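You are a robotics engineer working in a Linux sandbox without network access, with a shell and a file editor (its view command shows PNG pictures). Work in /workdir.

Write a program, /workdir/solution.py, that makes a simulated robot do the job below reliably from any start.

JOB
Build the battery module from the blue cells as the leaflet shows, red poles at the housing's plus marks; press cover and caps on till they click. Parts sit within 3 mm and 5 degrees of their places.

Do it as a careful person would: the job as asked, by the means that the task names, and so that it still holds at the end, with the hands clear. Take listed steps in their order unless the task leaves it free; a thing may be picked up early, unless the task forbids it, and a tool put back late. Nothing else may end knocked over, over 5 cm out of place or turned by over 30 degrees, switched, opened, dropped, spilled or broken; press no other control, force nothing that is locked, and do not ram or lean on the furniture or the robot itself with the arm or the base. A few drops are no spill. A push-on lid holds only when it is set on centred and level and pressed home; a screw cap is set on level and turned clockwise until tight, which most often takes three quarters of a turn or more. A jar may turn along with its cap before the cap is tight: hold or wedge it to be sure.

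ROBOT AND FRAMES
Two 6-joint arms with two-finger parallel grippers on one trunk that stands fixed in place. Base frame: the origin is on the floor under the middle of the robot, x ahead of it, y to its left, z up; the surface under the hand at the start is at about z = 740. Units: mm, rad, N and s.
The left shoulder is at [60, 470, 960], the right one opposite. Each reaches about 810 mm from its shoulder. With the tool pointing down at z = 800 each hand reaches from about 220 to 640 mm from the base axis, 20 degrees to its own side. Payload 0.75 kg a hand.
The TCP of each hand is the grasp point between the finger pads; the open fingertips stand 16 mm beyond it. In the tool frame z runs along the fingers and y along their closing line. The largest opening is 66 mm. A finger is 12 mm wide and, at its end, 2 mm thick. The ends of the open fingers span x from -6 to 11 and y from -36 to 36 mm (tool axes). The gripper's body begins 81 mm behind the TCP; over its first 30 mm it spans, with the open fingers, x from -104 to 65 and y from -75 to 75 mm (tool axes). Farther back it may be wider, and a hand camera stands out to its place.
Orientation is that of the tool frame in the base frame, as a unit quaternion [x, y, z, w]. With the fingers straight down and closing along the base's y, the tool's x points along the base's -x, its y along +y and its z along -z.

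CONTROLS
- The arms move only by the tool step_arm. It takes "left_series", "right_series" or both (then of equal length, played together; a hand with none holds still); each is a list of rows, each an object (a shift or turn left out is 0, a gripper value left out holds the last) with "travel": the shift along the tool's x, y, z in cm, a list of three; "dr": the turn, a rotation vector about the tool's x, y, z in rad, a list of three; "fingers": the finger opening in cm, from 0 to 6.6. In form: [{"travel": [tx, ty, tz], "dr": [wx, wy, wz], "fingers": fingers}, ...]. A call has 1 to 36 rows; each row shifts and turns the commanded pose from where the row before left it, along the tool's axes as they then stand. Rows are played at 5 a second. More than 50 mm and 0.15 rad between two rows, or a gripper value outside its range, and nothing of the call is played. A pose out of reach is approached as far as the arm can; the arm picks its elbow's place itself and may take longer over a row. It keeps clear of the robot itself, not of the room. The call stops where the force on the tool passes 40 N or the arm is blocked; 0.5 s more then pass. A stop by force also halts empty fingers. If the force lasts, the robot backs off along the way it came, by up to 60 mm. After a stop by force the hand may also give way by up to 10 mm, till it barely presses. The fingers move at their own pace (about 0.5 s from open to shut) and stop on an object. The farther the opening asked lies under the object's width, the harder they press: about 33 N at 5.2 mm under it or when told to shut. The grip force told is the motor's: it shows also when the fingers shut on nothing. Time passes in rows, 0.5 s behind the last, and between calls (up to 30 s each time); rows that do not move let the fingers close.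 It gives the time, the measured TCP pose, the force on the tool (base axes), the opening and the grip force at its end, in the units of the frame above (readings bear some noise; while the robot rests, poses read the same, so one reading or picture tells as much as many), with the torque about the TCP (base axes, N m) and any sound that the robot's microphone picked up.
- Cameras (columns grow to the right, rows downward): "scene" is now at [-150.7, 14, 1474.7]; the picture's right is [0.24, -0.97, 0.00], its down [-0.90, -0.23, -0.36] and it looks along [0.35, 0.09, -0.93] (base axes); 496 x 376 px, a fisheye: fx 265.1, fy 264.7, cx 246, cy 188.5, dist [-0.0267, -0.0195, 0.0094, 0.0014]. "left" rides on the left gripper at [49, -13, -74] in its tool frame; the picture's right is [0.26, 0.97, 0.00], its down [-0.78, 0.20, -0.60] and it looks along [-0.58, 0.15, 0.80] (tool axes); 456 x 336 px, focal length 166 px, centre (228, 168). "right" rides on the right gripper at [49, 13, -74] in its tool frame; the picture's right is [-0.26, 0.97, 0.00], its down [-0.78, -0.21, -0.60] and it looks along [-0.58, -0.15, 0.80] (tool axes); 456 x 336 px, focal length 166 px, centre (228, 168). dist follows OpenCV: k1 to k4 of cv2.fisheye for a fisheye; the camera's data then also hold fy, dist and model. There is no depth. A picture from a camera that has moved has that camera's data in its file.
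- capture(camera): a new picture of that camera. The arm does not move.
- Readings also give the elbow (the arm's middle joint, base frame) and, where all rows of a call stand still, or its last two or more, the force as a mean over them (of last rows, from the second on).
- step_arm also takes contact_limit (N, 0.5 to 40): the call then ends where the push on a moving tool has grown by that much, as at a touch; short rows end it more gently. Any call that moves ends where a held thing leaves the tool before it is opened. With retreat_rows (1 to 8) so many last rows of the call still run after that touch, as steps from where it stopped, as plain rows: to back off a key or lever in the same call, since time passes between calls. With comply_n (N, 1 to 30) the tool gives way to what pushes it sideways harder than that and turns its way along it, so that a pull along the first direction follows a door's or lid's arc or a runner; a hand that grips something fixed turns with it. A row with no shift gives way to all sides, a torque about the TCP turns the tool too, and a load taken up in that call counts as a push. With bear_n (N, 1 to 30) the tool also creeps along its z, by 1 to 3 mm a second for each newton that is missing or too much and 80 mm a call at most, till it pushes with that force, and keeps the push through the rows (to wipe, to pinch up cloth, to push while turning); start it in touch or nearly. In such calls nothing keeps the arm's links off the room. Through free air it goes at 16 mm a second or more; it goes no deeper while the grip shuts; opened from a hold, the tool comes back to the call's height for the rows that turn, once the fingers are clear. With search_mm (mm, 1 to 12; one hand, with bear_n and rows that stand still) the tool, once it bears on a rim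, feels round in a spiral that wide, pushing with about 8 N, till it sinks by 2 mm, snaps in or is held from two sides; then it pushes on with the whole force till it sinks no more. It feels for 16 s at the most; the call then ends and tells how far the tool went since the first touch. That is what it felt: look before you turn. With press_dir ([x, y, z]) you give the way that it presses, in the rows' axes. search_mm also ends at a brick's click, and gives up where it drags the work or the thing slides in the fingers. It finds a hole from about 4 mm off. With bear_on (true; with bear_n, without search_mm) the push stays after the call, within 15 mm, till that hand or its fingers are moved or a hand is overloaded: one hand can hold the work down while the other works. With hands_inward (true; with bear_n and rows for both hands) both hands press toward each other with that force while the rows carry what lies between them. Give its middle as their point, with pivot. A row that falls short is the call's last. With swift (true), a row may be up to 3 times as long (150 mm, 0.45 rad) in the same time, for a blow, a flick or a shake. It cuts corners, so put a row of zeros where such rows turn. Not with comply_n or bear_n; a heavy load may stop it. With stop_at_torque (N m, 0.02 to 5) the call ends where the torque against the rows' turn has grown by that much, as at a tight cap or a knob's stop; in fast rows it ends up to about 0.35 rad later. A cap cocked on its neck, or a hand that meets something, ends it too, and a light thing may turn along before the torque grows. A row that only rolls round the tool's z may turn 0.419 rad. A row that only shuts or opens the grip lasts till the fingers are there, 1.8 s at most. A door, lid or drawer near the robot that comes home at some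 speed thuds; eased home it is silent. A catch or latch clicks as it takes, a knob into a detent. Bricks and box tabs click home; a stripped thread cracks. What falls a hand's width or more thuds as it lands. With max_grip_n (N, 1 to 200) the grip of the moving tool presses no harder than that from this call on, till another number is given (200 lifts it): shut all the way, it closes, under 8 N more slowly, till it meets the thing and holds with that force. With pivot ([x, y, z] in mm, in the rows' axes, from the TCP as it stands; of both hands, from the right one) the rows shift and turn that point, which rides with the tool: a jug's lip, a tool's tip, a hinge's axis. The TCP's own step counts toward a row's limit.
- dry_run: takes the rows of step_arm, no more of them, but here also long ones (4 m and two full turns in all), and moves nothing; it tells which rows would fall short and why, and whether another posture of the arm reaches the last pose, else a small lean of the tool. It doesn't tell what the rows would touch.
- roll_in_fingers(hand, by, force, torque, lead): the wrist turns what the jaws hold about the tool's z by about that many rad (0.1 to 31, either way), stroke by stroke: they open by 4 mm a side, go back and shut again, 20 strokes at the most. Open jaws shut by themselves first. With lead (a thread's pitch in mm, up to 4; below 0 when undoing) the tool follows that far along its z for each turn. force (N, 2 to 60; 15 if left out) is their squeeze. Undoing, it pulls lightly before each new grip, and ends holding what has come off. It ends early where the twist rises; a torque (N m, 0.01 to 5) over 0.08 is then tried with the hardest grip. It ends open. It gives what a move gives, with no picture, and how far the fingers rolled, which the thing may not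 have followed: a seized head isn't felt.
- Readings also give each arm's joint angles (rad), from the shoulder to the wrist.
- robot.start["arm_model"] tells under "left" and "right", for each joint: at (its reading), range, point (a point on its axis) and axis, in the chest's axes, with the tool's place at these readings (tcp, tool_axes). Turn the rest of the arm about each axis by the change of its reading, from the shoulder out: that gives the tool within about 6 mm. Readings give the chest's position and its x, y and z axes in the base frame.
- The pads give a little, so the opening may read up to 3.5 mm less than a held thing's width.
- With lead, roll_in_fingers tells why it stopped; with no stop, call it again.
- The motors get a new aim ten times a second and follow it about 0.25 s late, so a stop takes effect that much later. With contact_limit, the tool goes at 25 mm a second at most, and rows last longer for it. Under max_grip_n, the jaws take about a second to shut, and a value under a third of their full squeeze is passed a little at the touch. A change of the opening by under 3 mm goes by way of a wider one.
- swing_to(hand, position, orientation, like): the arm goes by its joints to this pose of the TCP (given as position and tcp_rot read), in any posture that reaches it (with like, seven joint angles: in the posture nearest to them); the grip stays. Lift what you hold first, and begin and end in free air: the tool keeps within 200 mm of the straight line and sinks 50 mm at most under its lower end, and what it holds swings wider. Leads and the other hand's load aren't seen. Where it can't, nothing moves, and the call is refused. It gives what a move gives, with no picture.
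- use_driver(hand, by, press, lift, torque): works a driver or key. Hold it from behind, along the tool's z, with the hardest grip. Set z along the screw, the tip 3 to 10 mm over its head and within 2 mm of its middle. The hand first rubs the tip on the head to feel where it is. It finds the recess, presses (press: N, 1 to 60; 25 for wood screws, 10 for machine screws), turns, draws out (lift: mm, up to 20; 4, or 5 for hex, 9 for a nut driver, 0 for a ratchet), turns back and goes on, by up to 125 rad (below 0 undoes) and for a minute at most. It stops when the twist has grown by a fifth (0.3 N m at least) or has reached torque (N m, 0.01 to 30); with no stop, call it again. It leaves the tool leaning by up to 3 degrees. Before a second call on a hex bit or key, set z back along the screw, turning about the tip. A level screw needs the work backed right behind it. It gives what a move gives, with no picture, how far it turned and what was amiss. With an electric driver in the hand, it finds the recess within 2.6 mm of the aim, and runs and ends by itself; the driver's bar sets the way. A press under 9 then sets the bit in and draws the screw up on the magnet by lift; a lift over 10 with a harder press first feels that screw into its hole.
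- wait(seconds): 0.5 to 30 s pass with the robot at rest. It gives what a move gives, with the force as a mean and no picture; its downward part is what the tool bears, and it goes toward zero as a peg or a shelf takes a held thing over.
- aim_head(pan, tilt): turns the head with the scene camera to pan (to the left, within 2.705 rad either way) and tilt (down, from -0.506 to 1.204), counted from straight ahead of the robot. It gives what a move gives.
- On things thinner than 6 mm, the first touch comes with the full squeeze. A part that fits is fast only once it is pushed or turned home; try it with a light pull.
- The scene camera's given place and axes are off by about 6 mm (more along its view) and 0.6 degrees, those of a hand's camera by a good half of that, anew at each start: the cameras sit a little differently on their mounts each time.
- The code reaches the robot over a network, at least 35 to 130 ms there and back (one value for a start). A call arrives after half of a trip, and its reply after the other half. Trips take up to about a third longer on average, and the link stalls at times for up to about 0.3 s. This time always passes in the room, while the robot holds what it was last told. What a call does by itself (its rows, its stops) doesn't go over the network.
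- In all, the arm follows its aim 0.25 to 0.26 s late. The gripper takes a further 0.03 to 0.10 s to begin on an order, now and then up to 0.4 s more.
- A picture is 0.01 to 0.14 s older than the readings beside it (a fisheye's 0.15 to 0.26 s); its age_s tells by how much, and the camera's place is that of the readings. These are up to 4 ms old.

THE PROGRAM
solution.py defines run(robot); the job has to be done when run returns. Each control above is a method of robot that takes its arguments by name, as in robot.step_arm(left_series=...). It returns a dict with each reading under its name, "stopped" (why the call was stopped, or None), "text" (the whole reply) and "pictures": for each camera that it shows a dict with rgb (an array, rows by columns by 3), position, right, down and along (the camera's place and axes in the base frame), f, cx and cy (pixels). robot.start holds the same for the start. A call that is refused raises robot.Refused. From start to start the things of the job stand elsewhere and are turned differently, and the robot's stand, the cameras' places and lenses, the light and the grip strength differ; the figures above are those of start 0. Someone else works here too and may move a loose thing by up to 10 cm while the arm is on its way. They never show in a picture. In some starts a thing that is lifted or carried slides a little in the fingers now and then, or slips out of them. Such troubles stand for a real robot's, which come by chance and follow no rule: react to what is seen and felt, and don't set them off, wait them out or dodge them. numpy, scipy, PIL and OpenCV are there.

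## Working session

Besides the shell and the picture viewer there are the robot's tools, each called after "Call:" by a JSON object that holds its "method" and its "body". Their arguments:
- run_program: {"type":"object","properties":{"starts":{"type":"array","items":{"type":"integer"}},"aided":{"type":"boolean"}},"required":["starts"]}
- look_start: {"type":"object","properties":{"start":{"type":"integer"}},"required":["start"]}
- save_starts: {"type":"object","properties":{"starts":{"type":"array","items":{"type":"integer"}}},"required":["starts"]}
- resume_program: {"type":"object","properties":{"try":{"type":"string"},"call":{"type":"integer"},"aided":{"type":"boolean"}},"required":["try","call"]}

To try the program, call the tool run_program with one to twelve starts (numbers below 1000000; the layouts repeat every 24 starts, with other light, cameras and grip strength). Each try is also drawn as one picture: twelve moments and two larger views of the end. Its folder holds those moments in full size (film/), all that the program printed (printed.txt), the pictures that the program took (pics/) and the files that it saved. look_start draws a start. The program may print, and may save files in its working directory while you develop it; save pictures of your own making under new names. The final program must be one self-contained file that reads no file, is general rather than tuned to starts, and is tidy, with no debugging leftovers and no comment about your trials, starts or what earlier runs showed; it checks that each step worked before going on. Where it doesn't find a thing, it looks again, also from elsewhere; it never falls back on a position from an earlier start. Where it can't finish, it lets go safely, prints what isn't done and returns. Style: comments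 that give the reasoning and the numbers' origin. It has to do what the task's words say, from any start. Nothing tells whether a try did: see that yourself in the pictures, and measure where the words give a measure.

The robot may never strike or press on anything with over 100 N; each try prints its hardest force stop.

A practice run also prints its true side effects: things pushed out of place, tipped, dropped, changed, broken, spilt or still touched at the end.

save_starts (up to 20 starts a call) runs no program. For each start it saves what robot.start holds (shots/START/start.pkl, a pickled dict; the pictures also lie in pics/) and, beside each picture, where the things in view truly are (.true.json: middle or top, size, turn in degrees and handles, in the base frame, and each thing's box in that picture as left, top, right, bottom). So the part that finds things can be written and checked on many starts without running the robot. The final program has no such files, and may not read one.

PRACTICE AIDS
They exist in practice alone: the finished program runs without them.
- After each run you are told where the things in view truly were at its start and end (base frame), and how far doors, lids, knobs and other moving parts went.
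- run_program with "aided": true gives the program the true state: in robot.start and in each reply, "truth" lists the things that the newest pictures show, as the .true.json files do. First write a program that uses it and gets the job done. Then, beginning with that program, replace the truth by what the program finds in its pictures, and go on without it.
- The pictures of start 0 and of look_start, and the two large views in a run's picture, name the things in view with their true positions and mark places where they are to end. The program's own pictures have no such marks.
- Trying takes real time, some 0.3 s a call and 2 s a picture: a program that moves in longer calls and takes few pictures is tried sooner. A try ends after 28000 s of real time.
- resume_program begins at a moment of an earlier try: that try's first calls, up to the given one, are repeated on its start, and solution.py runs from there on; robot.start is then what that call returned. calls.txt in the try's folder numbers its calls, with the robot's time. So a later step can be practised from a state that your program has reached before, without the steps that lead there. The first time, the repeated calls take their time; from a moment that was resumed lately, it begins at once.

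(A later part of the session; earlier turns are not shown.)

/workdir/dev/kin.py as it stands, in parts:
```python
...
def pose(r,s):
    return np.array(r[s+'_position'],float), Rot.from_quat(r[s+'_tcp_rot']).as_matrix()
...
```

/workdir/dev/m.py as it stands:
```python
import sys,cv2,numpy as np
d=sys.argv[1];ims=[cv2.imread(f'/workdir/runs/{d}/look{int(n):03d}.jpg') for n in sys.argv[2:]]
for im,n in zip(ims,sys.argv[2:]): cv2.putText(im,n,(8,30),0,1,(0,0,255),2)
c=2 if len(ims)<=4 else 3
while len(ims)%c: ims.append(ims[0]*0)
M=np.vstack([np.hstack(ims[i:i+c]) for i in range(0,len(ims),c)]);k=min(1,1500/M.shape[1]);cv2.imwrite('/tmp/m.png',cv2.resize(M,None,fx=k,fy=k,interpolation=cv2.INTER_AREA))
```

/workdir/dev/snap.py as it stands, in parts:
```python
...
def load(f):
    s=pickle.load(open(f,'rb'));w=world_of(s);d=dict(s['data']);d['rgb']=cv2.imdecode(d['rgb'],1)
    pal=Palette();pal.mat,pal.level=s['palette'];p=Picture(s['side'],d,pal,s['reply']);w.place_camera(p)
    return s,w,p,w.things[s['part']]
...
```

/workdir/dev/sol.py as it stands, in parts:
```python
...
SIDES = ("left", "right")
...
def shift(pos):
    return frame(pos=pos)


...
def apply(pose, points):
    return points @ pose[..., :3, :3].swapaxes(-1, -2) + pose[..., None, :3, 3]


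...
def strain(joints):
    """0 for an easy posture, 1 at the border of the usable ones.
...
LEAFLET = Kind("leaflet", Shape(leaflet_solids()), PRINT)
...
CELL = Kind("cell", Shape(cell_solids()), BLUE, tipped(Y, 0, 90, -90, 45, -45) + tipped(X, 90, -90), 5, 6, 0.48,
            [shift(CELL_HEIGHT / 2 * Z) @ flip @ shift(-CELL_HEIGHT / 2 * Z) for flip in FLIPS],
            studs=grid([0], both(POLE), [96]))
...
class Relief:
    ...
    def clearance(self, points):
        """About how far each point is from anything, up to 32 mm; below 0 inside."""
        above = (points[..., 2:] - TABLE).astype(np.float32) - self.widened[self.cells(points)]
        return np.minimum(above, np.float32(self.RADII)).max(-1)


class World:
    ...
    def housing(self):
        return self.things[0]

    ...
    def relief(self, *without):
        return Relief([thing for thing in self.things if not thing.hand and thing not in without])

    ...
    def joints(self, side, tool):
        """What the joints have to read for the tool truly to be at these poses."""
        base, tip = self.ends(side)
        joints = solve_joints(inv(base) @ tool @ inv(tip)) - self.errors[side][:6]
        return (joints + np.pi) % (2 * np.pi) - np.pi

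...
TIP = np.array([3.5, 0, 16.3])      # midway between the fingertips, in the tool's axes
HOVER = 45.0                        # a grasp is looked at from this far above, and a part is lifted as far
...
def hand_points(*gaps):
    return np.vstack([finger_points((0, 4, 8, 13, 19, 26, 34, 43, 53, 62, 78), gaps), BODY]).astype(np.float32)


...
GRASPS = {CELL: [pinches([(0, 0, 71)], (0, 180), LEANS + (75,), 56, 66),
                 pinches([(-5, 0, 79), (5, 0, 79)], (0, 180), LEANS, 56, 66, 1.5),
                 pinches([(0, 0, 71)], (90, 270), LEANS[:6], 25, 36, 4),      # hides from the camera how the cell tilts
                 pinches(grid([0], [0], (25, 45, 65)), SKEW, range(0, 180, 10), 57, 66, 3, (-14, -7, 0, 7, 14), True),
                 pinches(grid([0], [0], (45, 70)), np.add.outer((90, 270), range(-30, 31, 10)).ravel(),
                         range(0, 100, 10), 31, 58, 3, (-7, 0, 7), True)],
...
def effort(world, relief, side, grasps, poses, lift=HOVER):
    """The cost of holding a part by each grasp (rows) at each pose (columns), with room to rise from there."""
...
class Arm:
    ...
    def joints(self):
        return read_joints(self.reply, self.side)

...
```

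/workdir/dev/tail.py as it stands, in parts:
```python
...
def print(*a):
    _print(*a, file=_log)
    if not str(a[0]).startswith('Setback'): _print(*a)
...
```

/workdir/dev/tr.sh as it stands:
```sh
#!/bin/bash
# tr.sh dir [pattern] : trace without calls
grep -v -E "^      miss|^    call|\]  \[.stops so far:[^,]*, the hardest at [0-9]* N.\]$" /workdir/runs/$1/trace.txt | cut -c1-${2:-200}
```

```bash
cd /workdir/dev; cat > t24.py <<'EOF'
from snap import *
s,w,p,part=load('../runs/021_start205/snap036.pkl')
print(part.pose, w.housing.middle, [ (t.kind.name,t.pose[:3,3]) for t in w.things if t.kind is LEAFLET])
rel=w.relief(part)
for g in GRASPS[CELL]:
  for side in SIDES:
    tools=part.pose@g.poses
    h0=strain(w.joints(side,tools));h1=strain(w.joints(side,shift(HOVER*Z)@tools))
    e=effort(w,rel,side,g,part.pose[None])[:,0]
    for i in np.argsort(e)[:3]:
        pts=hand_points(g.width,g.opening);room=rel.clearance(apply(tools[i],pts));back=TIP[2]-pts[:,2];needed, wanted = 0.04 * back - 1, 5 + 0.15 * back
        t=(wanted-room)/(wanted-needed)
        print(side,g.width,g.rough,'%.0f'%e[i],'h %.2f %.2f'%(h0[i],h1[i]),'z',tools[i][:3,2]*10,'y',tools[i][:3,1]*10,'worst %.2f'%t.max(),pts[t.argmax()],apply(tools[i],pts)[t.argmax()])
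im=rel.heights[300:700,700:1100]
cv2.imwrite('/tmp/m.png',cv2.resize(np.uint8(np.clip(im.astype(int)*2,0,255))[::-1,::-1],None,fx=2,fy=2,interpolation=0))
EOF
OMP_NUM_THREADS=1 python3 t24.py; cp /tmp/m.png /tmp/m2.png; cd ..; python3 dev/m.py 021_start205 35 36
```

```text
[[ -0.1  -0.9  -0.4 649. ]
 [ -0.1   0.4  -0.9 143.2]
 [  1.   -0.   -0.1 757.2]
 [  0.    0.    0.    1. ]] [488.    5.3 789.5] [('leaflet', array([779.5,  56. , 741.4]))]
left 56 False 301 h 2.67 2.03 z [ 1.5  2.9 -9.4] y [-9.2  3.9 -0.3] worst 0.55 [ 17.  75. -98.] [529.   57.6 849.6]
left 56 False 304 h 2.70 2.06 z [ 1.5  2.9 -9.4] y [ 9.2 -3.9  0.3] worst 0.76 [-17. -75. -98.] [526.5  51.4 847.3]
left 56 False 323 h 2.88 2.24 z [ 2.1  4.4 -8.7] y [-9.2  3.9 -0.3] worst 0.87 [ 17.  75. -98.] [522.7  41.8 839.5]
right 56 False 308 h 2.73 2.10 z [ 1.5  2.9 -9.4] y [-9.2  3.9 -0.3] worst 0.55 [ 17.  75. -98.] [529.   57.6 849.6]
right 56 False 312 h 2.77 2.13 z [ 1.5  2.9 -9.4] y [ 9.2 -3.9  0.3] worst 0.76 [-17. -75. -98.] [526.5  51.4 847.3]
right 56 False 332 h 2.95 2.29 z [ 2.1  4.4 -8.7] y [-9.2  3.9 -0.3] worst 0.87 [ 17.  75. -98.] [522.7  41.8 839.5]
left 56 False 317 h 2.81 2.18 z [ 2.1  4.4 -8.7] y [-9.2  3.9 -0.3] worst 0.98 [ 17.  75. -98.] [519.3  34.2 844. ]
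left 56 False 321 h 2.85 2.22 z [ 2.1  4.4 -8.7] y [ 9.2 -3.9  0.3] worst 1.16 [-17. -75. -98.] [517.   28.5 840.6]
left 56 False 333 h 2.95 2.32 z [ 2.1  4.4 -8.7] y [-9.2  3.9 -0.3] worst 0.99 [ 9.  35.5 16.3] [582.8  76.1 739.1]
right 56 False 325 h 2.89 2.22 z [ 2.1  4.4 -8.7] y [-9.2  3.9 -0.3] worst 0.98 [ 17.  75. -98.] [519.3  34.2 844. ]
right 56 False 331 h 2.94 2.27 z [ 2.1  4.4 -8.7] y [ 9.2 -3.9  0.3] worst 1.16 [-17. -75. -98.] [517.   28.5 840.6]
right 56 False 342 h 3.03 2.37 z [ 2.1  4.4 -8.7] y [-9.2  3.9 -0.3] worst 0.99 [ 9.  35.5 16.3] [582.8  76.1 739.1]
left 25 False 1957 h 4.97 4.47 z [-3.8  9.2  0.3] y [-0.5 -0.5 10. ] worst 9.84 [-118.  -22.  -92.] [772.3  22.6 735. ]
left 25 False 1962 h 4.99 4.50 z [-3.8  9.2  0.3] y [  0.5   0.5 -10. ] worst 5.40 [-17.  75. -73.] [636.7 -10.5 672.9]
left 25 False 1965 h 5.01 4.52 z [-2.6  9.6  0.4] y [-0.5 -0.5 10. ] worst 9.08 [-118.  -22.  -92.] [765.1   4.6 733.6]
right 25 False 2041 h 5.48 4.90 z [-3.8  9.2  0.3] y [-0.5 -0.5 10. ] worst 9.84 [-118.  -22.  -92.] [772.3  22.6 735. ]
right 25 False 2050 h 5.54 4.96 z [-3.8  9.2  0.3] y [  0.5   0.5 -10. ] worst 5.40 [-17.  75. -73.] [636.7 -10.5 672.9]
right 25 False 2060 h 5.60 5.01 z [-2.6  9.6  0.4] y [-0.5 -0.5 10. ] worst 9.08 [-118.  -22.  -92.] [765.1   4.6 733.6]
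left 57 True 138 h 1.19 0.80 z [ 1.6 -5.3 -8.3] y [-9.5  1.5 -2.8] worst 1.02 [-2.  35.5 16.3] [603.9 119.8 738.9]
left 57 True 158 h 1.30 0.88 z [ 1.6 -5.3 -8.3] y [ 9.5 -1.5  2.8] worst 1.02 [  9.  -35.5  16.3] [603.9 119.8 738.9]
left 57 True 159 h 1.31 0.84 z [ 1.6 -5.3 -8.3] y [-9.5  1.5 -2.8] worst 1.26 [-2.  35.5 16.3] [596.2 101.4 737.5]
right 57 True 291 h 2.56 2.00 z [  0.5   0.5 -10. ] y [-9.2  3.9 -0.3] worst 0.32 [  36.4    0.  -235. ] [611.9  71.8 999.3]
right 57 True 291 h 2.56 2.00 z [  0.5   0.5 -10. ] y [-8.7  5.  -0.2] worst 0.32 [  36.4    0.  -235. ] [607.   70.4 999. ]
right 57 True 291 h 2.56 2.00 z [  0.5   0.5 -10. ] y [-9.6  2.7 -0.4] worst 0.32 [  36.4    0.  -235. ] [614.4  67.3 999.2]
left 31 True 933 h 0.14 0.17 z [ 8.9 -1.5 -4.4] y [ 3.7 -3.5  8.6] worst 8.81 [-17. -75. -73.] [510.3  92.  719. ]
left 31 True 940 h 0.17 0.23 z [ 8.9 -1.5 -4.4] y [-3.7  3.5 -8.6] worst 6.34 [ 17.   62.5 -98. ] [504.3 120.9 744.3]
left 31 True 944 h 0.20 0.25 z [ 8.9 -1.5 -4.4] y [ 3.7 -3.5  8.6] worst 7.02 [-17. -75. -98.] [497.8 118.8 731.7]
right 31 True 1345 h 2.90 1.53 z [ 7.   6.6 -2.7] y [-4.6  1.3 -8.8] worst 8.92 [-17.  75. -73.] [514.   39.6 717.2]
right 31 True 1346 h 2.90 1.61 z [ 7.   6.6 -2.7] y [ 4.6 -1.3  8.8] worst 7.81 [ 17. -75. -98.] [500.3  17.8 721.2]
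right 31 True 1355 h 2.96 1.59 z [ 7.8  5.2 -3.3] y [ 4.6 -1.3  8.8] worst 8.80 [ 17. -75. -73.] [512.2  47.3 719.1]
```

View /tmp/m.png

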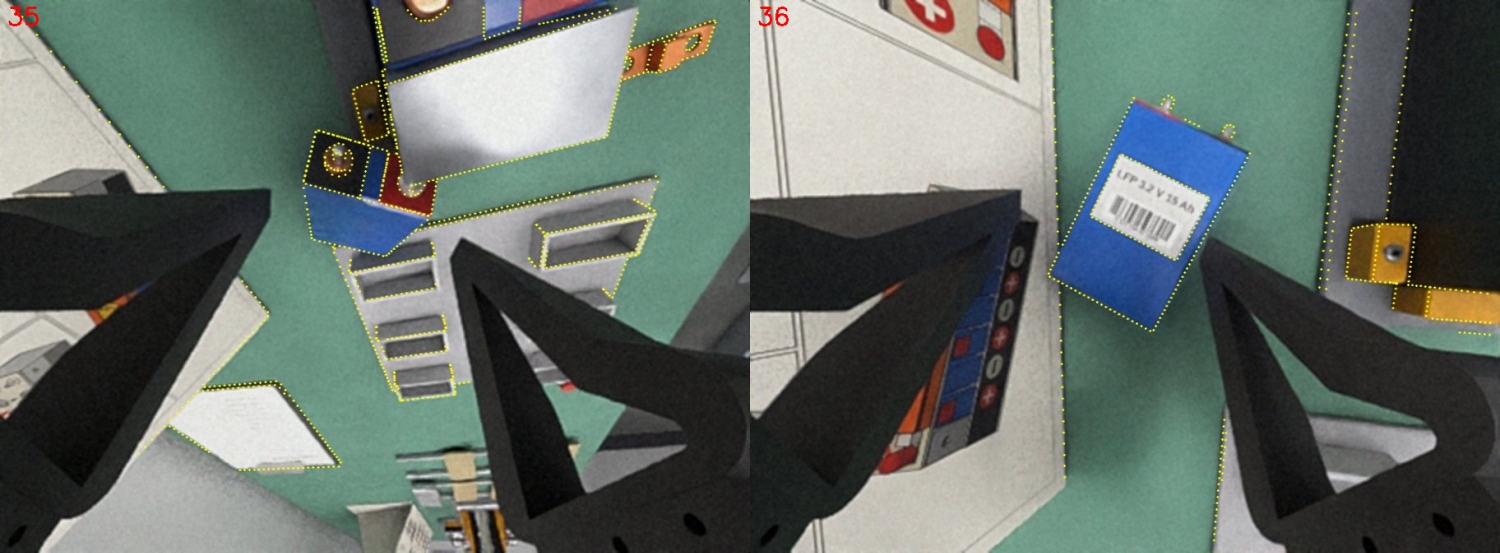

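```bash
cd /workdir; dev/tr.sh 021_start199 230 | grep -n -A26 "LEG silver" | head -90
```

```text
149: LEG silver strap [ 441. -384.  745.] up1.00 right cost 2.0 home True stop None rough False w12.8 lean 30
150-    look#85 silver strap held=False ok=True pres 0.96 agree 0.95 d [ 0.1 -0.8 -0.4] [-0.2  0.   0.3] true [379.  12.  -1.] yaw -72 tilt 0 err [ 0.5 -0.2 -0.1]
151-    look#86 silver strap held=True ok=True pres 0.84 agree 0.91 d [-0.1  0.2 -0.4] [ 0.7 -1.7  0.1] true [381.  12.  44.] yaw -72 tilt 1 err [-0.3 -0.4 -0.5]
152-    look#87 silver strap held=True ok=True pres 0.05 agree 0.51/0.10/0.37 d [-0.2  0.3  0.7] [-0.2  0.6 -0.7] true [-91. -19. 132.] yaw -1 tilt 2 err [ 0.1 -0.6  0.3]
153-   down [ 0.6  0.1 -0.3]
154-    look#88 silver strap held=True ok=False pres 0.06 agree 0.33/0.33/0.03/0.16 d [0. 0. 0.] [0. 0. 0.] true [-90. -14. 104.] yaw -1 tilt 1 err [-0.2 -0.6 -0.5]
155-Setback: the silver strap doesn't sit in the hand as it should
156-    look#89 silver strap held=True ok=True pres 0.88 agree 0.89 d [-0.2 -0.2 -0.4] [ 1.1 -0.9  0.2] true [ 281. -157.   43.] yaw -82 tilt 1 err [-0.5 -0.3 -0.8]
157-    look#90 silver strap held=False ok=True pres 0.97 agree 1.00 d [-0.3 -0.2 -0.1] [0.3 0.  0.1] true [ 283. -157.   -1.] yaw -82 tilt 0 err [ 0.1 -0.7  0.2]
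158: LEG silver strap [519.  88. 745.] up1.00 left cost 2.5 home True stop None rough False w12.8 lean 45
159-    look#91 silver strap held=False ok=True pres 0.96 agree 0.64 d [-0.1  0.1 -0.1] [-0.4 -1.5  0.3] true [-91.  90.  -1.] yaw 4 tilt 0 err [ 0.2 -0.3  0.5]
160-    look#92 silver strap held=True ok=True pres 0.81 agree 0.79 d [-1.1  0.1  1.9] [1.5 3.3 0.3] true [-90.  90.  43.] yaw 3 tilt 0 err [0.1 0.7 1.3]
161-    look#93 silver strap held=True ok=True pres 0.44 agree 0.86 d [ 0.1  0.1 -0.1] [ 1.  -0.4 -0.3] true [-91. -17. 131.] yaw -2 tilt 2 err [ 0.9 -0.3  0.2]
162-   down [-0.8 -0.7  0.9]
163-    look#94 silver strap held=True ok=True pres 0.51 agree 0.68/0.65 d [ 11.7 -11.4  -3.3] [-1.   0.7 -4.7] true [-90. -15. 104.] yaw -2 tilt 2 err [-10.5  11.   -2.9]
164-   held misfit 3.56
165-    look#95 silver strap held=True ok=True pres 0.32 agree 0.22/0.29/0.47/0.36 d [-6.   9.2  1.5] [-11.6   7.4   8.5] true [-90. -15. 135.] yaw -2 tilt 2 err [-6.1  0.5 -2.2]
166-   down [ 1.4 -3.7  7.5]
167-    CALL#321 t824 l n1 {'bear_n': 8, 'search_mm': 4} gap12.1 F[12 -7  9]  ['the left tool went since the first touch:[0.6, -0.9, -0.9]']
168-   searched [ 2.2 -5.   6.9]
169-    look#96 silver strap held=True ok=True pres 0.64 agree 0.45/0.37/0.15 d [17.7 -7.9 -1.6] [ 4.   2.5 -3.2] true [-79. -14. 111.] yaw -5 tilt 14 err [-23.6   9.3  -3.1]
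170-   held misfit 3.50
171-    look#97 silver strap held=True ok=False pres 0.11 agree 0.12/0.10/0.17/0.06 d [0. 0. 0.] [0. 0. 0.] true [-77. -16. 138.] yaw -5 tilt 14 err [-24.3   9.9  -3.8]
172-Setback: the silver strap doesn't sit in the hand as it should
173-    look#98 silver strap held=True ok=True pres 0.18 agree 0.02/0.02/0.64/0.53 d [-13.5   9.4   7.2] [  2.6 -20.    3.4] true [-31. -88.  46.] yaw -50 tilt 16 err [ 7.  -6.7  6. ]
174-    look#99 silver strap held=False ok=True pres 0.85 agree 0.21/0.39/0.93 d [-12.   -1.2  -3.2] [-2.5  0.2 -3.6] true [ -31. -103.   -1.] yaw -53 tilt 0 err [ 0.   0.1 -0. ]
175: LEG silver strap [326.  28. 745.] up1.00 left cost 1.5 home True stop None rough False w12.8 lean 12
176-    look#100 silver strap held=False ok=True pres 0.98 agree 0.84 d [-0.4  0.   0. ] [ 0.3 -0.2 -0.2] true [ -31. -103.   -1.] yaw -53 tilt 0 err [-0.2  0.4  0. ]
177-    look#101 silver strap held=True ok=True pres 0.86 agree 0.84 d [-0.7 -0.1 -1. ] [ 0.1  1.1 -0.8] true [ -31. -103.   45.] yaw -53 tilt 2 err [-1.3  0.7 -2.1]
178-    look#102 silver strap held=True ok=True pres 0.26 agree 0.80 d [-0.6  0.  -0.5] [-0.2 -0.8 -0.7] true [-89. -15. 134.] yaw -1 tilt 1 err [-2.  -0.2 -1.4]
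179-   down [-0.5  0.6 -1.1]
180-    look#103 silver strap held=True ok=True pres 0.11 agree 0.65/0.27/0.15 d [0.4 0.2 0.4] [-0.  -0.3  1. ] true [-90. -16. 104.] yaw 0 tilt 0 err [-1.2 -0.1 -0.4]
181-   held misfit 0.16
182-    look#104 silver strap held=False ok=True pres 0.05 agree 0.86 d [ 0.6 -0.5 -0.4] [-0.1 -0.2  0. ] true [-90. -16. 104.] yaw 0 tilt 1 err [-0.6 -0.6 -0.7]
183-   misfit 0.30 [ 0.3 -0.8 -0.5]
184: LEG silver strap [ 271. -286.  745.] up1.00 right cost 0.7 home True stop None rough False w12.8 lean 12
185-    look#105 silver strap held=False ok=True pres 0.97 agree 0.94 d [ 0.2 -0.  -0.4] [-0.7 -0.1 -0. ] true [ 284. -157.   -1.] yaw -82 tilt 0 err [-0.8 -0.9 -0.2]
186-    look#106 silver strap held=True ok=True pres 0.87 agree 0.74 d [ 0.7 -0.3  0.5] [ 0.   0.8 -0.2] true [ 284. -158.   45.] yaw -82 tilt 0 err [-0.7 -0.6 -0.3]
187-    look#107 silver strap held=True ok=True pres 0.45 agree 0.75 d [-0.4  0.3  0. ] [-0.1 -1.   0.2] true [ 90. -17. 133.] yaw -2 tilt 1 err [-0.1 -0.  -0.1]
188-   down [-0.8  0.7  0.2]
189-    look#108 silver strap held=True ok=True pres 0.28 agree 0.77 d [-0.2  0.1  0.1] [-0.8  1.  -0.4] true [ 89. -18. 104.] yaw -2 tilt 0 err [ 0.  -0.  -0.1]
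190-   held misfit 0.23
191-    look#109 silver strap held=False ok=True pres 0.04 agree 0.78 d [-0.1 -0.5 -0.5] [-0.6 -0.8 -0.4] true [ 90. -18. 104.] yaw -2 tilt 1 err [-0.8  0.4 -0.6]
192-   misfit 0.14 [ 0.5  0.3 -0.4]
193- LEG cover [ 397. -250.  748.] up1.00 right cost 0.4 home True stop None rough False w58.2 lean 22
194-    look#110 cover held=False ok=True pres 0.91 agree 0.78 d [-0.3  0.  -0.1] [ 0.9 -0.3  0.2] true [248. -31.   2.] yaw 14 tilt 0 err [-0.6 -0.5  0.2]
195-    look#111 cover held=True ok=True pres 0.86 agree 0.66 d [ 0.3 -0.4  0.3] [-0.5 -0.2 -0.2] true [247. -32.  48.] yaw 14 tilt 0 err [-0.6  0.3 -0. ]
196-    look#112 cover held=True ok=True pres 0.71 agree 0.63 d [-0.1 -0.  -0.1] [0. 0. 0.] true [ -2.  -3. 130.] yaw 0 tilt 1 err [-0.6 -0.5 -0.8]
197-   down [0.1 0.3 0.6]
198-    CALL#370 t935 r n16  gap57.1 F[-3 -2 -2]  ['heard:snap']
199-   pressed 10 [0.7 0.1 0.1]
200-    look#113 cover held=False ok=True pres 0.59 agree 0.83 d [0.3 0.4 0. ] [0.2 0.1 0.1] true [  0.   0. 106.] yaw -1 tilt 0 err [-0.8 -0.3  0.2]
201-   misfit 0.12 [ 0.4 -0.2  0.2]
202- LEG red cap [335. 150. 750.] up1.00 left cost 0.3 home True stop None rough False w15.5 lean 0
203-    look#114 red cap held=False ok=True pres 0.84 agree 0.97 d [ 0.7  0.  -0.2] [-0.3 -0.3 -0.1] true [-152.  -94.    4.] yaw 88 tilt 0 err [-0.3 -0.1 -0.5]
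204-    look#115 red cap held=True ok=True pres 0.91 agree 0.97 d [-0.7  0.5 -1.2] [0.2 1.3 0. ] true [-151.  -95.   50.] yaw 88 tilt 0 err [-1.3 -0.4 -1.8]
205-    look#116 red cap held=True ok=True pres 0.95 agree 0.97 d [-0.3 -0.1 -0.3] [-0.6  0.7 -0.1] true [-104.  -17.  139.] yaw 86 tilt 1 err [-1.2  0.3 -1.9]
206-   down [-0.3  1.2 -0.7]
207-    CALL#384 t968 l n16  gap15.0 F[ 5 -6 -1]  ['heard:snap']
208-   pressed 10 [-1.5  0.9 -1.6]
209-    look#117 red cap held=False ok=True pres 0.93 agree 0.89 d [ 0.5  0.2 -0.2] [ 0.1 -0.4 -0.1] true [-106.  -16.  111.] yaw 87 tilt 0 err [-0.2 -0.3 -2.4]
210-   misfit 0.62 [-0.9 -0.1 -1.9]
```

```bash
cd /workdir; dev/tr.sh 021_start200 230 | grep -n -A100 "LEG silver" | head -75
```

```text
133: LEG silver strap [ 323. -198.  745.] up1.00 right cost 4.8 home False stop [383.  38.] rough True w8.6 lean 12
134-    look#73 silver strap held=False ok=True pres 0.97 agree 0.99 d [-0.1 -0.4 -0.3] [-0.   0.2  0.3] true [ 246. -168.   -1.] yaw -76 tilt 0 err [ 0.3 -0.3  0.4]
135-Setback: the fingers shut to 0.0 mm, not on the silver strap
136: LEG silver strap [ 420. -390.  745.] up1.00 right cost 4.8 home False stop [377.   2.] rough True w8.6 lean 0
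137-    look#74 silver strap held=False ok=True pres 0.97 agree 0.98 d [-0.6 -0.   0.2] [ 0.2 -0.   0.1] true [436. -71.  -1.] yaw 47 tilt 0 err [ 1.6 -0.5  1.2]
138-    look#75 silver strap held=True ok=True pres 0.85 agree 0.81 d [-0.1 -0.6  0.7] [-4.1  0.1  0.3] true [438. -70.  44.] yaw 47 tilt 0 err [1.3 0.6 1.8]
139-    look#76 silver strap held=True ok=True pres 0.84 agree 0.72 d [ 0.1  0.2 -0.3] [ 1.3 -0.5  0.1] true [  47. -113.   46.] yaw -27 tilt 4 err [-0.2 -0.4 -0.5]
140-    look#77 silver strap held=False ok=True pres 0.98 agree 0.92 d [0.1 0.4 0.5] [-0.5 -0.9 -0.4] true [  47. -113.   -1.] yaw -27 tilt 0 err [0.  0.3 1. ]
141: LEG silver strap [379.   0. 746.] up1.00 left cost 0.6 home True stop None rough False w12.8 lean 1
142-    look#78 silver strap held=False ok=True pres 0.97 agree 0.96 d [ 0.2 -0.5 -0.6] [-0.2 -0.5  0.4] true [  47. -113.   -1.] yaw -27 tilt 0 err [0.1 0.8 0.4]
143-    look#79 silver strap held=True ok=True pres 0.94 agree 0.78 d [0.7 0.2 0.4] [-0.5 -0.1  0.7] true [  45. -116.   45.] yaw -27 tilt 1 err [ 0.2  0.8 -0. ]
144-    look#80 silver strap held=True ok=True pres 0.33 agree 0.78 d [-0.6 -0.2 -0.2] [-0.5  0.6 -0.3] true [-91. -17. 133.] yaw -2 tilt 2 err [-0.3  0.1  0.7]
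145-   down [-1.2 -1.5  0.3]
146-    look#81 silver strap held=True ok=True pres 0.35 agree 0.71 d [-0.1  0.1 -0.7] [-0.5 -1.4  0.4] true [-89. -17. 104.] yaw -1 tilt 2 err [-0.6  0.3 -0.2]
147-   held misfit 0.27
148-    look#82 silver strap held=False ok=True pres 0.05 agree 0.84 d [-0.6 -0.3 -0.3] [-0.3  0.3 -0.4] true [-90. -17. 104.] yaw -1 tilt 1 err [-0.2  0.  -0.5]
149-   misfit 0.27 [ 0.1 -1.  -0.3]
150: LEG silver strap [ 323. -199.  745.] up1.00 right cost 1.1 home True stop None rough False w12.8 lean 12
151-    look#83 silver strap held=False ok=False pres -0.68 agree 0.00/0.00/-1.00/-1.00 d [0. 0. 0.] [0. 0. 0.] true [-90. -17. 104.] yaw -1 tilt 1 err [ 336.3 -151.4 -104.6]
152-Setback: the silver strap is not where it was
153-SEARCHED silver strap [ 329.2 -197.5  757.7] -> [([363.0, -110.0, 745.0], np.float64(1.0))]  true [ 159. -128.   -1.] yaw 44 tilt 0 err [-1.1 -0.6  0.4]
154: LEG silver strap [ 363. -110.  745.] up1.00 right cost 1.1 home True stop None rough False w12.8 lean 12
155-    look#84 silver strap held=False ok=True pres 0.97 agree 1.00 d [-0.6 -0.6  0.1] [-0.  -0.1 -0.5] true [ 159. -128.   -1.] yaw 44 tilt 0 err [-1.1  0.2  0.4]
156-    look#85 silver strap held=True ok=True pres 0.85 agree 0.88 d [-0.7  0.3  0.6] [-0.5  2.5 -0.5] true [ 158. -126.   43.] yaw 44 tilt 0 err [-1.4  0.7  1. ]
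157-    look#86 silver strap held=True ok=True pres 0.15 agree 0.80 d [ 0.2 -0.2  0.1] [-0.6  1.4  0.2] true [ 90. -16. 131.] yaw 3 tilt 3 err [-0.2  0.4  2. ]
158-   down [0.2 1.6 2.7]
159-    look#87 silver strap held=True ok=True pres 0.14 agree 0.78 d [-0.2  0.1 -0.1] [-0.4  0.8  0.4] true [ 88. -15. 105.] yaw 2 tilt 4 err [0.1 0.1 1.7]
160-   held misfit 1.08
161-    look#88 silver strap held=True ok=True pres 0.13 agree 0.79 d [ 0.1 -0.1 -0.4] [-0.6  0.3 -0.1] true [ 88. -15. 131.] yaw 2 tilt 4 err [0.2 0.7 1.4]
162-   down [-0.   1.1  2.9]
163-    look#89 silver strap held=True ok=True pres 0.14 agree 0.81 d [-0.   0.1 -0. ] [-0.1  0.3 -0. ] true [ 89. -15. 105.] yaw 2 tilt 5 err [-0.4 -0.3  1.7]
164-   held misfit 1.02
165-    look#90 silver strap held=True ok=True pres 0.13 agree 0.78 d [ 0.  -0.1  0. ] [-0.4 -0.6  0.1] true [ 89. -15. 132.] yaw 2 tilt 5 err [ 0.4 -0.3  0.3]
166-   down [1.4 2.2 2.5]
167-    look#91 silver strap held=True ok=True pres 0.17 agree 0.81 d [-0.2  0.   0.5] [-0.6  1.6  0.4] true [ 88. -15. 104.] yaw 2 tilt 3 err [-0.4  0.2  2.2]
168-   held misfit 1.00
169-    look#92 silver strap held=True ok=True pres 0.09 agree 0.89 d [ 0.1  0.3 -0.2] [ 0.2  1.  -0.2] true [ 87. -14. 130.] yaw 2 tilt 3 err [0.1 0.7 1. ]
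170-   down [0.4 1.2 2.7]
171-    look#93 silver strap held=True ok=True pres 0.19 agree 0.77 d [-0.  -0.1 -0.1] [ 0.5  0.5 -0.5] true [ 89. -16. 105.] yaw 2 tilt 5 err [-0.5  0.5  1.4]
172-   held misfit 0.92
173-    look#94 silver strap held=False ok=True pres 0.04 agree 0.82 d [ 0.2  0.4 -0.2] [0. 2. 0.] true [ 89. -15. 104.] yaw 2 tilt 1 err [-0.1 -0.   2.2]
174-   misfit 1.04 [-0.6  0.6  2.4]
175-Setback: the silver strap does not sit in its place
176- LEG cover [ 473. -199.  748.] up1.00 right cost 1.3 home True stop None rough False w58.2 lean 38
177-    look#95 cover held=False ok=True pres 0.97 agree 0.82 d [ 0.1 -0.3 -0.3] [0.1 0.1 0.2] true [247. -18.   2.] yaw 5 tilt 0 err [-0.2 -0.5  0.5]
178-    look#96 cover held=True ok=True pres 0.95 agree 0.83 d [ 0.9 -0.1  0.6] [-0.2 -0.6 -0.1] true [247. -18.  46.] yaw 5 tilt 0 err [-0.3 -0.8  0.4]
179-    look#97 cover held=True ok=True pres 0.69 agree 0.86 d [ 0. -0. -0.] [-0.1  0.   0.1] true [ -2.  -3. 127.] yaw 1 tilt 1 err [-0.4  0.3  0.5]
180-    CALL#347 t826 r n10  gap57.1 F[-6 -4  3]  ['heard:snap']
181-   down [-0.1  1.2  0.6]
182-    look#98 cover held=False ok=True pres 0.60 agree 0.94 d [-0.9 -0.4  0.4] [-0.7  1.   0.1] true [ -1.   1. 106.] yaw 1 tilt 0 err [-0.3 -0.   1.1]
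183-   misfit 0.64 [ 0.2 -0.3  1. ]
184- LEG red cap [335. 110. 750.] up1.00 left cost 0.3 home True stop None rough False w15.5 lean 0
185-    look#99 red cap held=False ok=True pres 0.78 agree 0.84 d [-0.1 -0.1  0. ] [ 0.3  0.  -0.3] true [ -62. -156.    4.] yaw -34 tilt 0 err [-0.4  0.1 -0.4]
186-    look#100 red cap held=True ok=True pres 0.85 agree 0.72 d [ 0.7 -0.3 -1.1] [-1.1 -1.2  0. ] true [ -63. -159.   49.] yaw -36 tilt 0 err [-0.3  0.2 -1.6]
187-    look#101 red cap held=True ok=True pres 0.88 agree 0.76 d [-0.6 -0.4 -1.1] [-1.3  0.2 -0.1] true [-106.  -20.  134.] yaw -22 tilt 1 err [-0.6  0.4 -1.4]
188-   down [-0.3 -1.   0. ]
189-   pressed 10 [-0.7 -0.9 -0.6]
190-    CALL#362 t862 l n16  gap14.9 F[ 2  0 -1]  ['heard:snap']
191-   pressed 18 [-0.8 -0.6 -0.6]
192-    look#102 red cap held=False ok=True pres 0.90 agree 0.97 d [ 0.4  0.2 -0.7] [ 1.   0.9 -0. ] true [-105.  -18.  111.] yaw -22 tilt 0 err [-0.7  0.5 -1.8]
193-   misfit 0.44 [ 0.4  0.7 -1.3]
194- LEG black cap [635. 204. 749.] up1.00 left cost 2.7 home True stop None rough False w15.5 lean 38
195-    look#103 black cap held=False ok=True pres 0.92 agree 0.93/0.90 d [-0.8  0.2 -0.7] [-0.1  0.4 -0.7] true [-156.  144.    4.] yaw 41 tilt 0 err [-0.3  0.2 -0.9]
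196-    look#104 black cap held=True ok=True pres 0.84 agree 0.97 d [0.2 0.  0.7] [-3.3  1.4 -0. ] true [-156.  141.   45.] yaw 41 tilt 1 err [ 0.6  1.  -0. ]
197-    look#105 black cap held=True ok=True pres 0.45 agree 0.88 d [0.1 0.3 0. ] [ 1.5 -0.1 -0.1] true [107. -19. 137.] yaw 19 tilt 3 err [ 0.1  0.  -0. ]
198-   down [-0.8 -4.6 11.5]
199-    look#106 black cap held=True ok=True pres 0.71 agree 0.86 d [-0.1 -0.2  0.2] [ 0.3 -0.6 -0.1] true [109. -15. 122.] yaw 20 tilt 3 err [-0.8 -0.2  0.2]
200-   held misfit 3.89
201-    look#107 black cap held=True ok=True pres 0.50 agree 0.86 d [-0.1 -0.4  0.5] [ 1.2 -0.4  0.1] true [109. -16. 137.] yaw 20 tilt 3 err [-1.5 -0.8  0.7]
202-   down [-2.4 -5.2 12.7]
203-    CALL#379 t905 l n1 {'bear_n': 8, 'search_mm': 4} gap14.9 F[ 9 -8 12]  ['the left tool went since the first touch:[-0.3, 0.9, -0.7]']
204-   searched [-2.9 -4.7 11.1]
205-    look#108 black cap held=True ok=True pres 0.65 agree 0.89 d [-0.4 -0.6  0.5] [-0.7  0.9  0.1] true [110. -16. 121.] yaw 19 tilt 3 err [-1.2 -0.4  1.3]
206-   held misfit 3.94
207-Setback: something is in the way of the left hand
```

```bash
cd /workdir; python3 dev/m.py 021_start199 87 88 94 103; cat src/c_pictures.py
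```

```text
# ------------------------------------------------------------------------------------------------------------- pictures

class Palette:
    """Tells for one camera how well each pixel fits each paint, from 0 to 255.

    Colours are log(r/g) and log(b/g), which shading leaves alone. The mat serves as the reference for the camera's
    colour cast and exposure. The hues and limits were read off pictures of the parts.
    """
    MAT_COLOUR = np.array([-0.32, -0.12], np.float32)

    def __init__(self):
        self.mat, self.level = self.MAT_COLOUR, np.log(130)

    def follow_mat(self, colours, levels):
        """Moves the reference to the nearest cluster of colours; it stays where the picture shows little mat."""
        last = self.mat
        for width in (0.1, 0.1, 0.08, 0.06, 0.05, 0.04, 0.04):
            weights = np.exp(-0.5 * ((colours - self.mat) ** 2).sum(1) / width ** 2)
            self.mat = (weights @ colours + 50 * last) / (weights.sum() + 50)
        if (weights > 0.2).sum() > 200:
            self.level = np.median(levels[weights > 0.2])

    def fits(self, rgb):
        smooth = cv2.GaussianBlur(rgb.astype(np.float32), (0, 0), 0.6)
        logs = np.log(smooth + 10)
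        colour, level = logs[..., ::2] - logs[..., 1:2], logs.mean(2)
        greenish = ((level > 4) & (colour[..., 0] < self.mat[0] + 0.17))[::3, ::3]
        self.follow_mat(colour[::3, ::3][greenish], level[::3, ::3][greenish])
        colour, level = colour - self.mat + self.MAT_COLOUR, level - self.level
        vivid, hue = np.hypot(colour[..., 0], colour[..., 1]), np.degrees(np.arctan2(colour[..., 1], colour[..., 0]))

        def near(middle, width):
            return ramp(np.abs((hue - middle + 180) % 360 - 180), width + 8, width - 8)

        fits = np.zeros((HOLE,) + level.shape, np.float32)
        fits[MAT] = near(-160, 28) * ramp(vivid, 0.155, 0.26) * ramp(level, -0.95, -0.6)
        fits[BLUE] = near(128, 36) * ramp(vivid, 0.18, 0.38)
        fits[RED] = near(5, 25) * ramp(vivid, 0.1, 0.3)
        fits[COPPER] = near(-45, 28) * ramp(vivid, 0.05, 0.2)
        fits[YELLOW] = near(-82, 22) * ramp(vivid, 0.15, 0.4)
        dull = np.maximum(ramp(vivid, 0.32, 0.18), near(-160, 50))
        plain = dull * (1 - fits[MAT])
        fits[BLACK] = fits[FINGER] = plain * (0.3 + 0.7 * ramp(level, 0, -0.4))          # glare lightens black
        fits[GREY] = np.maximum(plain * ramp(level, -0.9, -0.45), 0.3 * fits[MAT])       # metal mirrors the mat
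        fits[WHITE] = plain * ramp(level, -0.15, 0.2)
        # The rim of a black thing blurs into the mat; where copper glints, it turns yellow and then white.
        fits[BLACK] = np.maximum(fits[BLACK], dull * ramp(level, -0.2, -0.55))
        red, blue = smooth[..., 0], smooth[..., 2]
        glint = np.maximum(plain * ramp(level, 0.35, 0.55), ramp(red, 225, 245))
        fits[COPPER] = np.maximum(fits[COPPER], glint * (0.6 + 0.4 * ramp(red - blue, 20, 50)))
        fits[PRINT], fits[UNKNOWN] = 1 - fits[MAT], 0.8
        return (fits * 255).astype(np.uint8)


class Picture:
    def __init__(self, camera, data, palette, reply):
        self.camera, self.rgb = camera, data["rgb"]
        self.size = np.array(self.rgb.shape[1::-1])
        self.focal = np.array([data["f"], data.get("fy", data["f"])], np.float32)
        self.centre = np.array([data["cx"], data["cy"]], np.float32) - 0.5
        self.bend = np.r_[data["dist"][::-1], 1].astype(np.float32) if data.get("model") == "fisheye" else None
        axes = np.array([data["right"], data["down"], data["along"]]).T
        self.pose = self.told = frame(Rotation.from_matrix(axes).as_matrix(), data["position"])
        self.fits = palette.fits(self.rgb)
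        self.glare = cv2.erode(self.rgb.min(2), np.ones((5, 5))) > 240      # no edge shows where all is white
        if camera in SIDES:
            self.joints, self.gap = read_joints(reply, camera), reply[camera + "_finger_gap"]

    def project(self, points):
        """Pixels for points in the camera's axes."""
        if self.bend is None:
            return points[..., :2] / np.maximum(points[..., 2:], 1) * self.focal + self.centre
        aside = np.hypot(points[..., :1], points[..., 1:2]) + 1e-6
        angle = np.arctan2(aside, points[..., 2:])
        return points[..., :2] / aside * angle * np.polyval(self.bend, angle ** 2) * self.focal + self.centre

    def rays(self, pixels):
        flat = (pixels - self.centre) / self.focal
        if self.bend is None:
            return unit(np.c_[flat, np.ones(len(flat))])
        angle = radius = np.linalg.norm(flat, axis=1, keepdims=True) + 1e-9
        for _ in range(6):
            angle = radius / np.polyval(self.bend, angle ** 2)
        return np.c_[flat / radius * np.sin(angle), np.cos(angle)]

    def inside(self, pixels, border=0):
        return ((pixels >= border) & (pixels <= self.size - 1 - border)).all(-1)

    def fit(self, paints, pixels):
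        column, row = np.moveaxis(np.clip(pixels + 0.5, 0, self.size - 1).astype(int), -1, 0)
        return self.fits[paints, row, column] / 255

    def outline(self, scene, index):
        """Points on the visible edges of one shape of the scene, about 3 px apart, with the paints on both sides."""
        shape, pose = scene[index]
        ends = apply(pose, shape.edges.reshape(-1, 3)).reshape(-1, 2, 3)
        ends = ends[(ends[..., 2] > 10).all(1)]
        lengths = np.linalg.norm(np.diff(self.project(ends), axis=1)[:, 0], axis=1)
        total = np.round(np.cumsum(np.minimum(lengths / 3, 60))).astype(int)
        counts = np.diff(total, prepend=0)
        edge = np.repeat(np.arange(len(ends)), counts)
        share = (np.arange(len(edge)) - (total - counts)[edge] + 0.5) / counts[edge]
        run = ends[edge, 1] - ends[edge, 0]
        points = ends[edge, 0] + share[:, None] * run
        seen = self.inside(self.project(points), 4)
        seen[seen] = cast(scene, unit(points[seen]))[0] > np.linalg.norm(points[seen], axis=1) - 0.3
        points, run = points[seen], run[seen]
        pixels = self.project(points)
        across = unit(self.project(points + 1e-3 * run) - pixels)[:, ::-1] * (-1, 1)
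        # An edge can be measured only where no other one runs within 1.8 px of it.
        probes = pixels + np.multiply.outer((-1.8, -0.3, 0.3, 1.8), across)
        _, paint, normal = cast(scene, self.rays(probes.reshape(-1, 2)))
        paint, normal = paint.reshape(4, -1), normal.reshape(4, -1, 3)
        flat = (normal[1:] * normal[:-1]).sum(2)
        crease = (flat[0] > 0.9) & (flat[1] < 0.7) & (flat[2] > 0.9)
        keep = (paint[0] == paint[1]) & (paint[2] == paint[3]) & ((paint[1] != paint[2]) | crease)
        keep &= ~self.glare[tuple(np.round(pixels[:, ::-1]).astype(int).T)]
        if shape not in FINGERS:
            keep &= (paint != FINGER).all(0)
        return apply(inv(pose), points[keep]), across[keep], paint[1:3, keep]

    def find_edges(self, pixels, across, paints, reach):
        """How far across each expected edge the picture's own edge lies, and how much that can be trusted."""
        steps = np.arange(-reach - 2, reach + 2.1, 0.5)
        line = pixels[:, None] + steps[:, None] * across[:, None]
        beside = (across[:, None, ::-1] * (1, -1))
        colours = sum(cv2.remap(self.rgb, (line + k * beside).astype(np.float32), None, cv2.INTER_LINEAR,
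                                borderMode=cv2.BORDER_REPLICATE).astype(np.float32) for k in (-1, 0, 1))
        colours = 16 * np.sqrt(colours / 3 + 6)         # the root evens out the grain between dark and bright
        slope = np.linalg.norm(colours[:, 3:] - colours[:, :-3], axis=2)
        before, here, after = slope[:, :-2], slope[:, 1:-1], slope[:, 2:]
        places = steps[1:-4] + 0.75
        sides = [0.15 + self.fit(paint[:, None], pixels[:, None] + (places + out)[:, None] * across[:, None])
                 for paint, out in zip(paints, both(2))]
        match = np.minimum(sides[0] * sides[1], 1) * ((here >= after) & (here > before))
        best = np.arange(len(pixels)), (np.sqrt(here) * match * np.exp(-0.5 * (places / reach) ** 2)).argmax(1)
        peak = 0.25 * (before - after)[best] / np.minimum((before - 2 * here + after)[best], -1e-6)
        return places[best[1]] + np.clip(peak, -0.5, 0.5), ramp(here[best], 6, 31) * match[best]

    def edge_equations(self, pose, outline, reach):
        """Normal equations for the twist that brings an outline onto the picture's edges, and the share that matches."""
        points, across, paints = outline
        seen = apply(pose, points)
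        pixels = self.project(seen)
        offset, trust = self.find_edges(pixels, across, paints, reach)
        pull = np.stack([((self.project(seen + 0.1 * axis) - pixels) * across).sum(1) / 0.1
                         for axis in pose[:3, :3].T], 1)
        rows = np.c_[pull, np.cross(points, pull)]
        weights = trust / (1 + (3 * offset / reach) ** 2)
        faint = np.isin(paints, (GREY, WHITE)).all(0) & (trust <= 0.2)     # metal on white may show no edge at all
        share = np.average((trust > 0.2) & (abs(offset) < 1), weights=1 - 0.6 * faint)
        return rows.T @ (rows * weights[:, None]), rows.T @ (weights * offset), share


class Backdrop:
    """A picture with the known things drawn into it, against which guesses at one more thing are scored.

    A guess gains where it covers pixels of its own paint that nothing known accounts for, and loses where it covers
    pixels of another paint. Pixels hidden behind a known thing count for nothing.
    """

    def __init__(self, picture, scene, around=None):
        self.picture, self.view = picture, inv(picture.pose)
        low, high = np.zeros(2, int), picture.size
        if around is not None:
            middle, radius = around
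            pixels = picture.project(apply(self.view, middle + radius * grid(both(1), both(1), both(1))))
            low = np.clip(pixels.min(0), 0, picture.size - 4).astype(int)
            high = np.clip(pixels.max(0), low + 4, picture.size).astype(int)
        self.stride = 1 if np.prod(high - low) < 15000 else 2
        self.low, self.size = low, (high - low) // self.stride * self.stride
        self.rays = picture.rays(grid(*[np.arange(a, a + n, self.stride) + (self.stride - 1) / 2
                                        for a, n in zip(self.low[::-1], self.size[::-1])])[:, ::-1])
        self.fits = picture.fits[:, low[1]:low[1] + self.size[1], low[0]:low[0] + self.size[0]].reshape(HOLE, -1)
        self.coarse_depth, self.coarse_paint = np.full(len(self.rays), np.inf), np.zeros(len(self.rays), np.uint8)
        self.draw(scene)

    def draw(self, scene):
        def image(values):
            return values.reshape(self.size[::-1] // self.stride).repeat(self.stride, 0).repeat(self.stride, 1)

        def widened(mask):      # known things may be drawn 2 px off
            return cv2.dilate(image(mask).astype(np.uint8), np.ones((5, 5))).ravel()

        depth, paint, _ = cast(scene, self.rays)
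        front = depth < self.coarse_depth
        self.coarse_depth[front], self.coarse_paint[front] = depth[front], paint[front]
        self.depth = np.where(widened(self.coarse_paint == FINGER), 0, image(self.coarse_depth).ravel())
        self.known = np.max([self.fits[p] * widened(self.coarse_paint == p) for p in np.unique(self.coarse_paint)], 0)

    def gain(self, points, paints):
        """For points in the camera's axes: what their paints gain there (-1 to 1), and pixels per mm2, 0 if hidden."""
        distance = np.sqrt(np.einsum("...k,...k", points, points))
        pixels = self.picture.project(points) + (0.5 - self.low).astype(np.float32)
        column, row = pixels[..., 0], pixels[..., 1]
        inside = (column >= 0) & (column < self.size[0]) & (row >= 0) & (row < self.size[1]) & (points[..., 2] > 15)
        index = np.where(inside, np.floor(row) * np.float32(self.size[0]) + column, 0).astype(int)
        index = np.minimum(index, len(self.known) - 1)
        fit = self.fits[paints, index].astype(np.float32)
        gain = (fit - np.maximum(self.known[index], 255 - fit)) / 255
        depth = np.maximum(points[..., 2], 15) if self.picture.bend is None else distance
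        return gain, (inside & (distance < self.depth[index] + 4)) * self.picture.focal[0] ** 2 * distance / depth ** 3

    def exact_score(self, kind, pose):
        """Like score for one pose, but pixel by pixel, so that small details count as well.

        A third number tells how much of the area is forfeit because the part's paint goes on all round it.
        """
        depth, paint, _ = cast([(kind.shape, self.view @ pose)], self.rays)
        hit = np.isfinite(depth)
        gain, density = self.gain(self.rays[hit] * depth[hit, None], paint[hit])
        away = cv2.distanceTransform((~hit).reshape(self.size[::-1] // self.stride).astype(np.uint8), cv2.DIST_L2, 3)
        ring = np.abs(away.ravel() - 4.5 / self.stride) < 2 / self.stride
        spill = self.gain(self.rays[ring] * 100, kind.paint)[0].clip(0).sum() / (ring.sum() + 1)
        seen = (density > 0) * self.stride ** 2
        # Beyond the mat any paint may show, so a part can't be expected to gain much there.
        area = seen @ np.where((self.coarse_paint[hit] == UNKNOWN) & (gain > 0), 0.3, 1)
        if kind is CELL:        # cells stand in front of each other, and half of a cell is as grey as the tray
            return np.array([2 * gain @ seen, area, 0])
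        return np.array([gain @ seen, area, spill * area])

    def score(self, shape, poses):
        """The gain and the visible area, both in pixels, for each pose of the shape."""
        poses = (self.view @ poses).astype(np.float32)
        points = apply(poses, shape.spots.astype(np.float32))
        eyes = inv(poses)[:, :3, 3]
        facing = (eyes @ shape.normals.T - (shape.spots * shape.normals).sum(1)).astype(np.float32)
        guess, spot = np.nonzero((facing > 0) & shape.in_view[((eyes - shape.middle) @ OUTLOOKS.T).argmax(1)])
        points = points[guess, spot]
        gain, density = self.gain(points, shape.spot_paints[spot])
        area = density * facing[guess, spot] / np.sqrt(np.einsum("nk,nk->n", points, points)) * shape.spot_area
        return np.array([np.bincount(guess, gain * area, len(poses)), np.bincount(guess, area, len(poses))])


def climb(shape, backdrops, poses, steps, rng, rounds=10):
    """Random hill climbing from several poses at once, with shrinking steps and ever fewer survivors.

    Steps are taken in the base's axes about the shape's middle. Returns the best pose, its gain and its area.
    """
    def score(guesses):
        return sum(backdrop.score(shape, guesses.reshape(-1, 4, 4)) for backdrop in backdrops)

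    brood = 24
    for survivors, scale in zip(np.geomspace(12, 1.5, rounds).astype(int), np.geomspace(1, 0.12, rounds)):
        poses = poses[np.argsort(-score(poses)[0])[:survivors]]
        middles = shift(apply(poses, shape.middle[None])[:, 0])
        tries = rng.normal(size=(len(poses), brood, 6)) * steps * scale
        tries[:, 0] = 0
        guesses = middles[:, None] @ twist(tries.reshape(-1, 6)).reshape(-1, brood, 4, 4) @ (inv(middles) @ poses)[:, None]
        best = np.argsort(-score(guesses)[0].reshape(-1, brood), axis=1)[:, :4, None]
        poses = middles @ twist(np.array([0.45, 0.25, 0.18, 0.12]) @ np.take_along_axis(tries, best, 1)) @ inv(middles) @ poses
    gains, areas = score(poses)
    return poses[gains.argmax()], gains.max(), areas[gains.argmax()]
```

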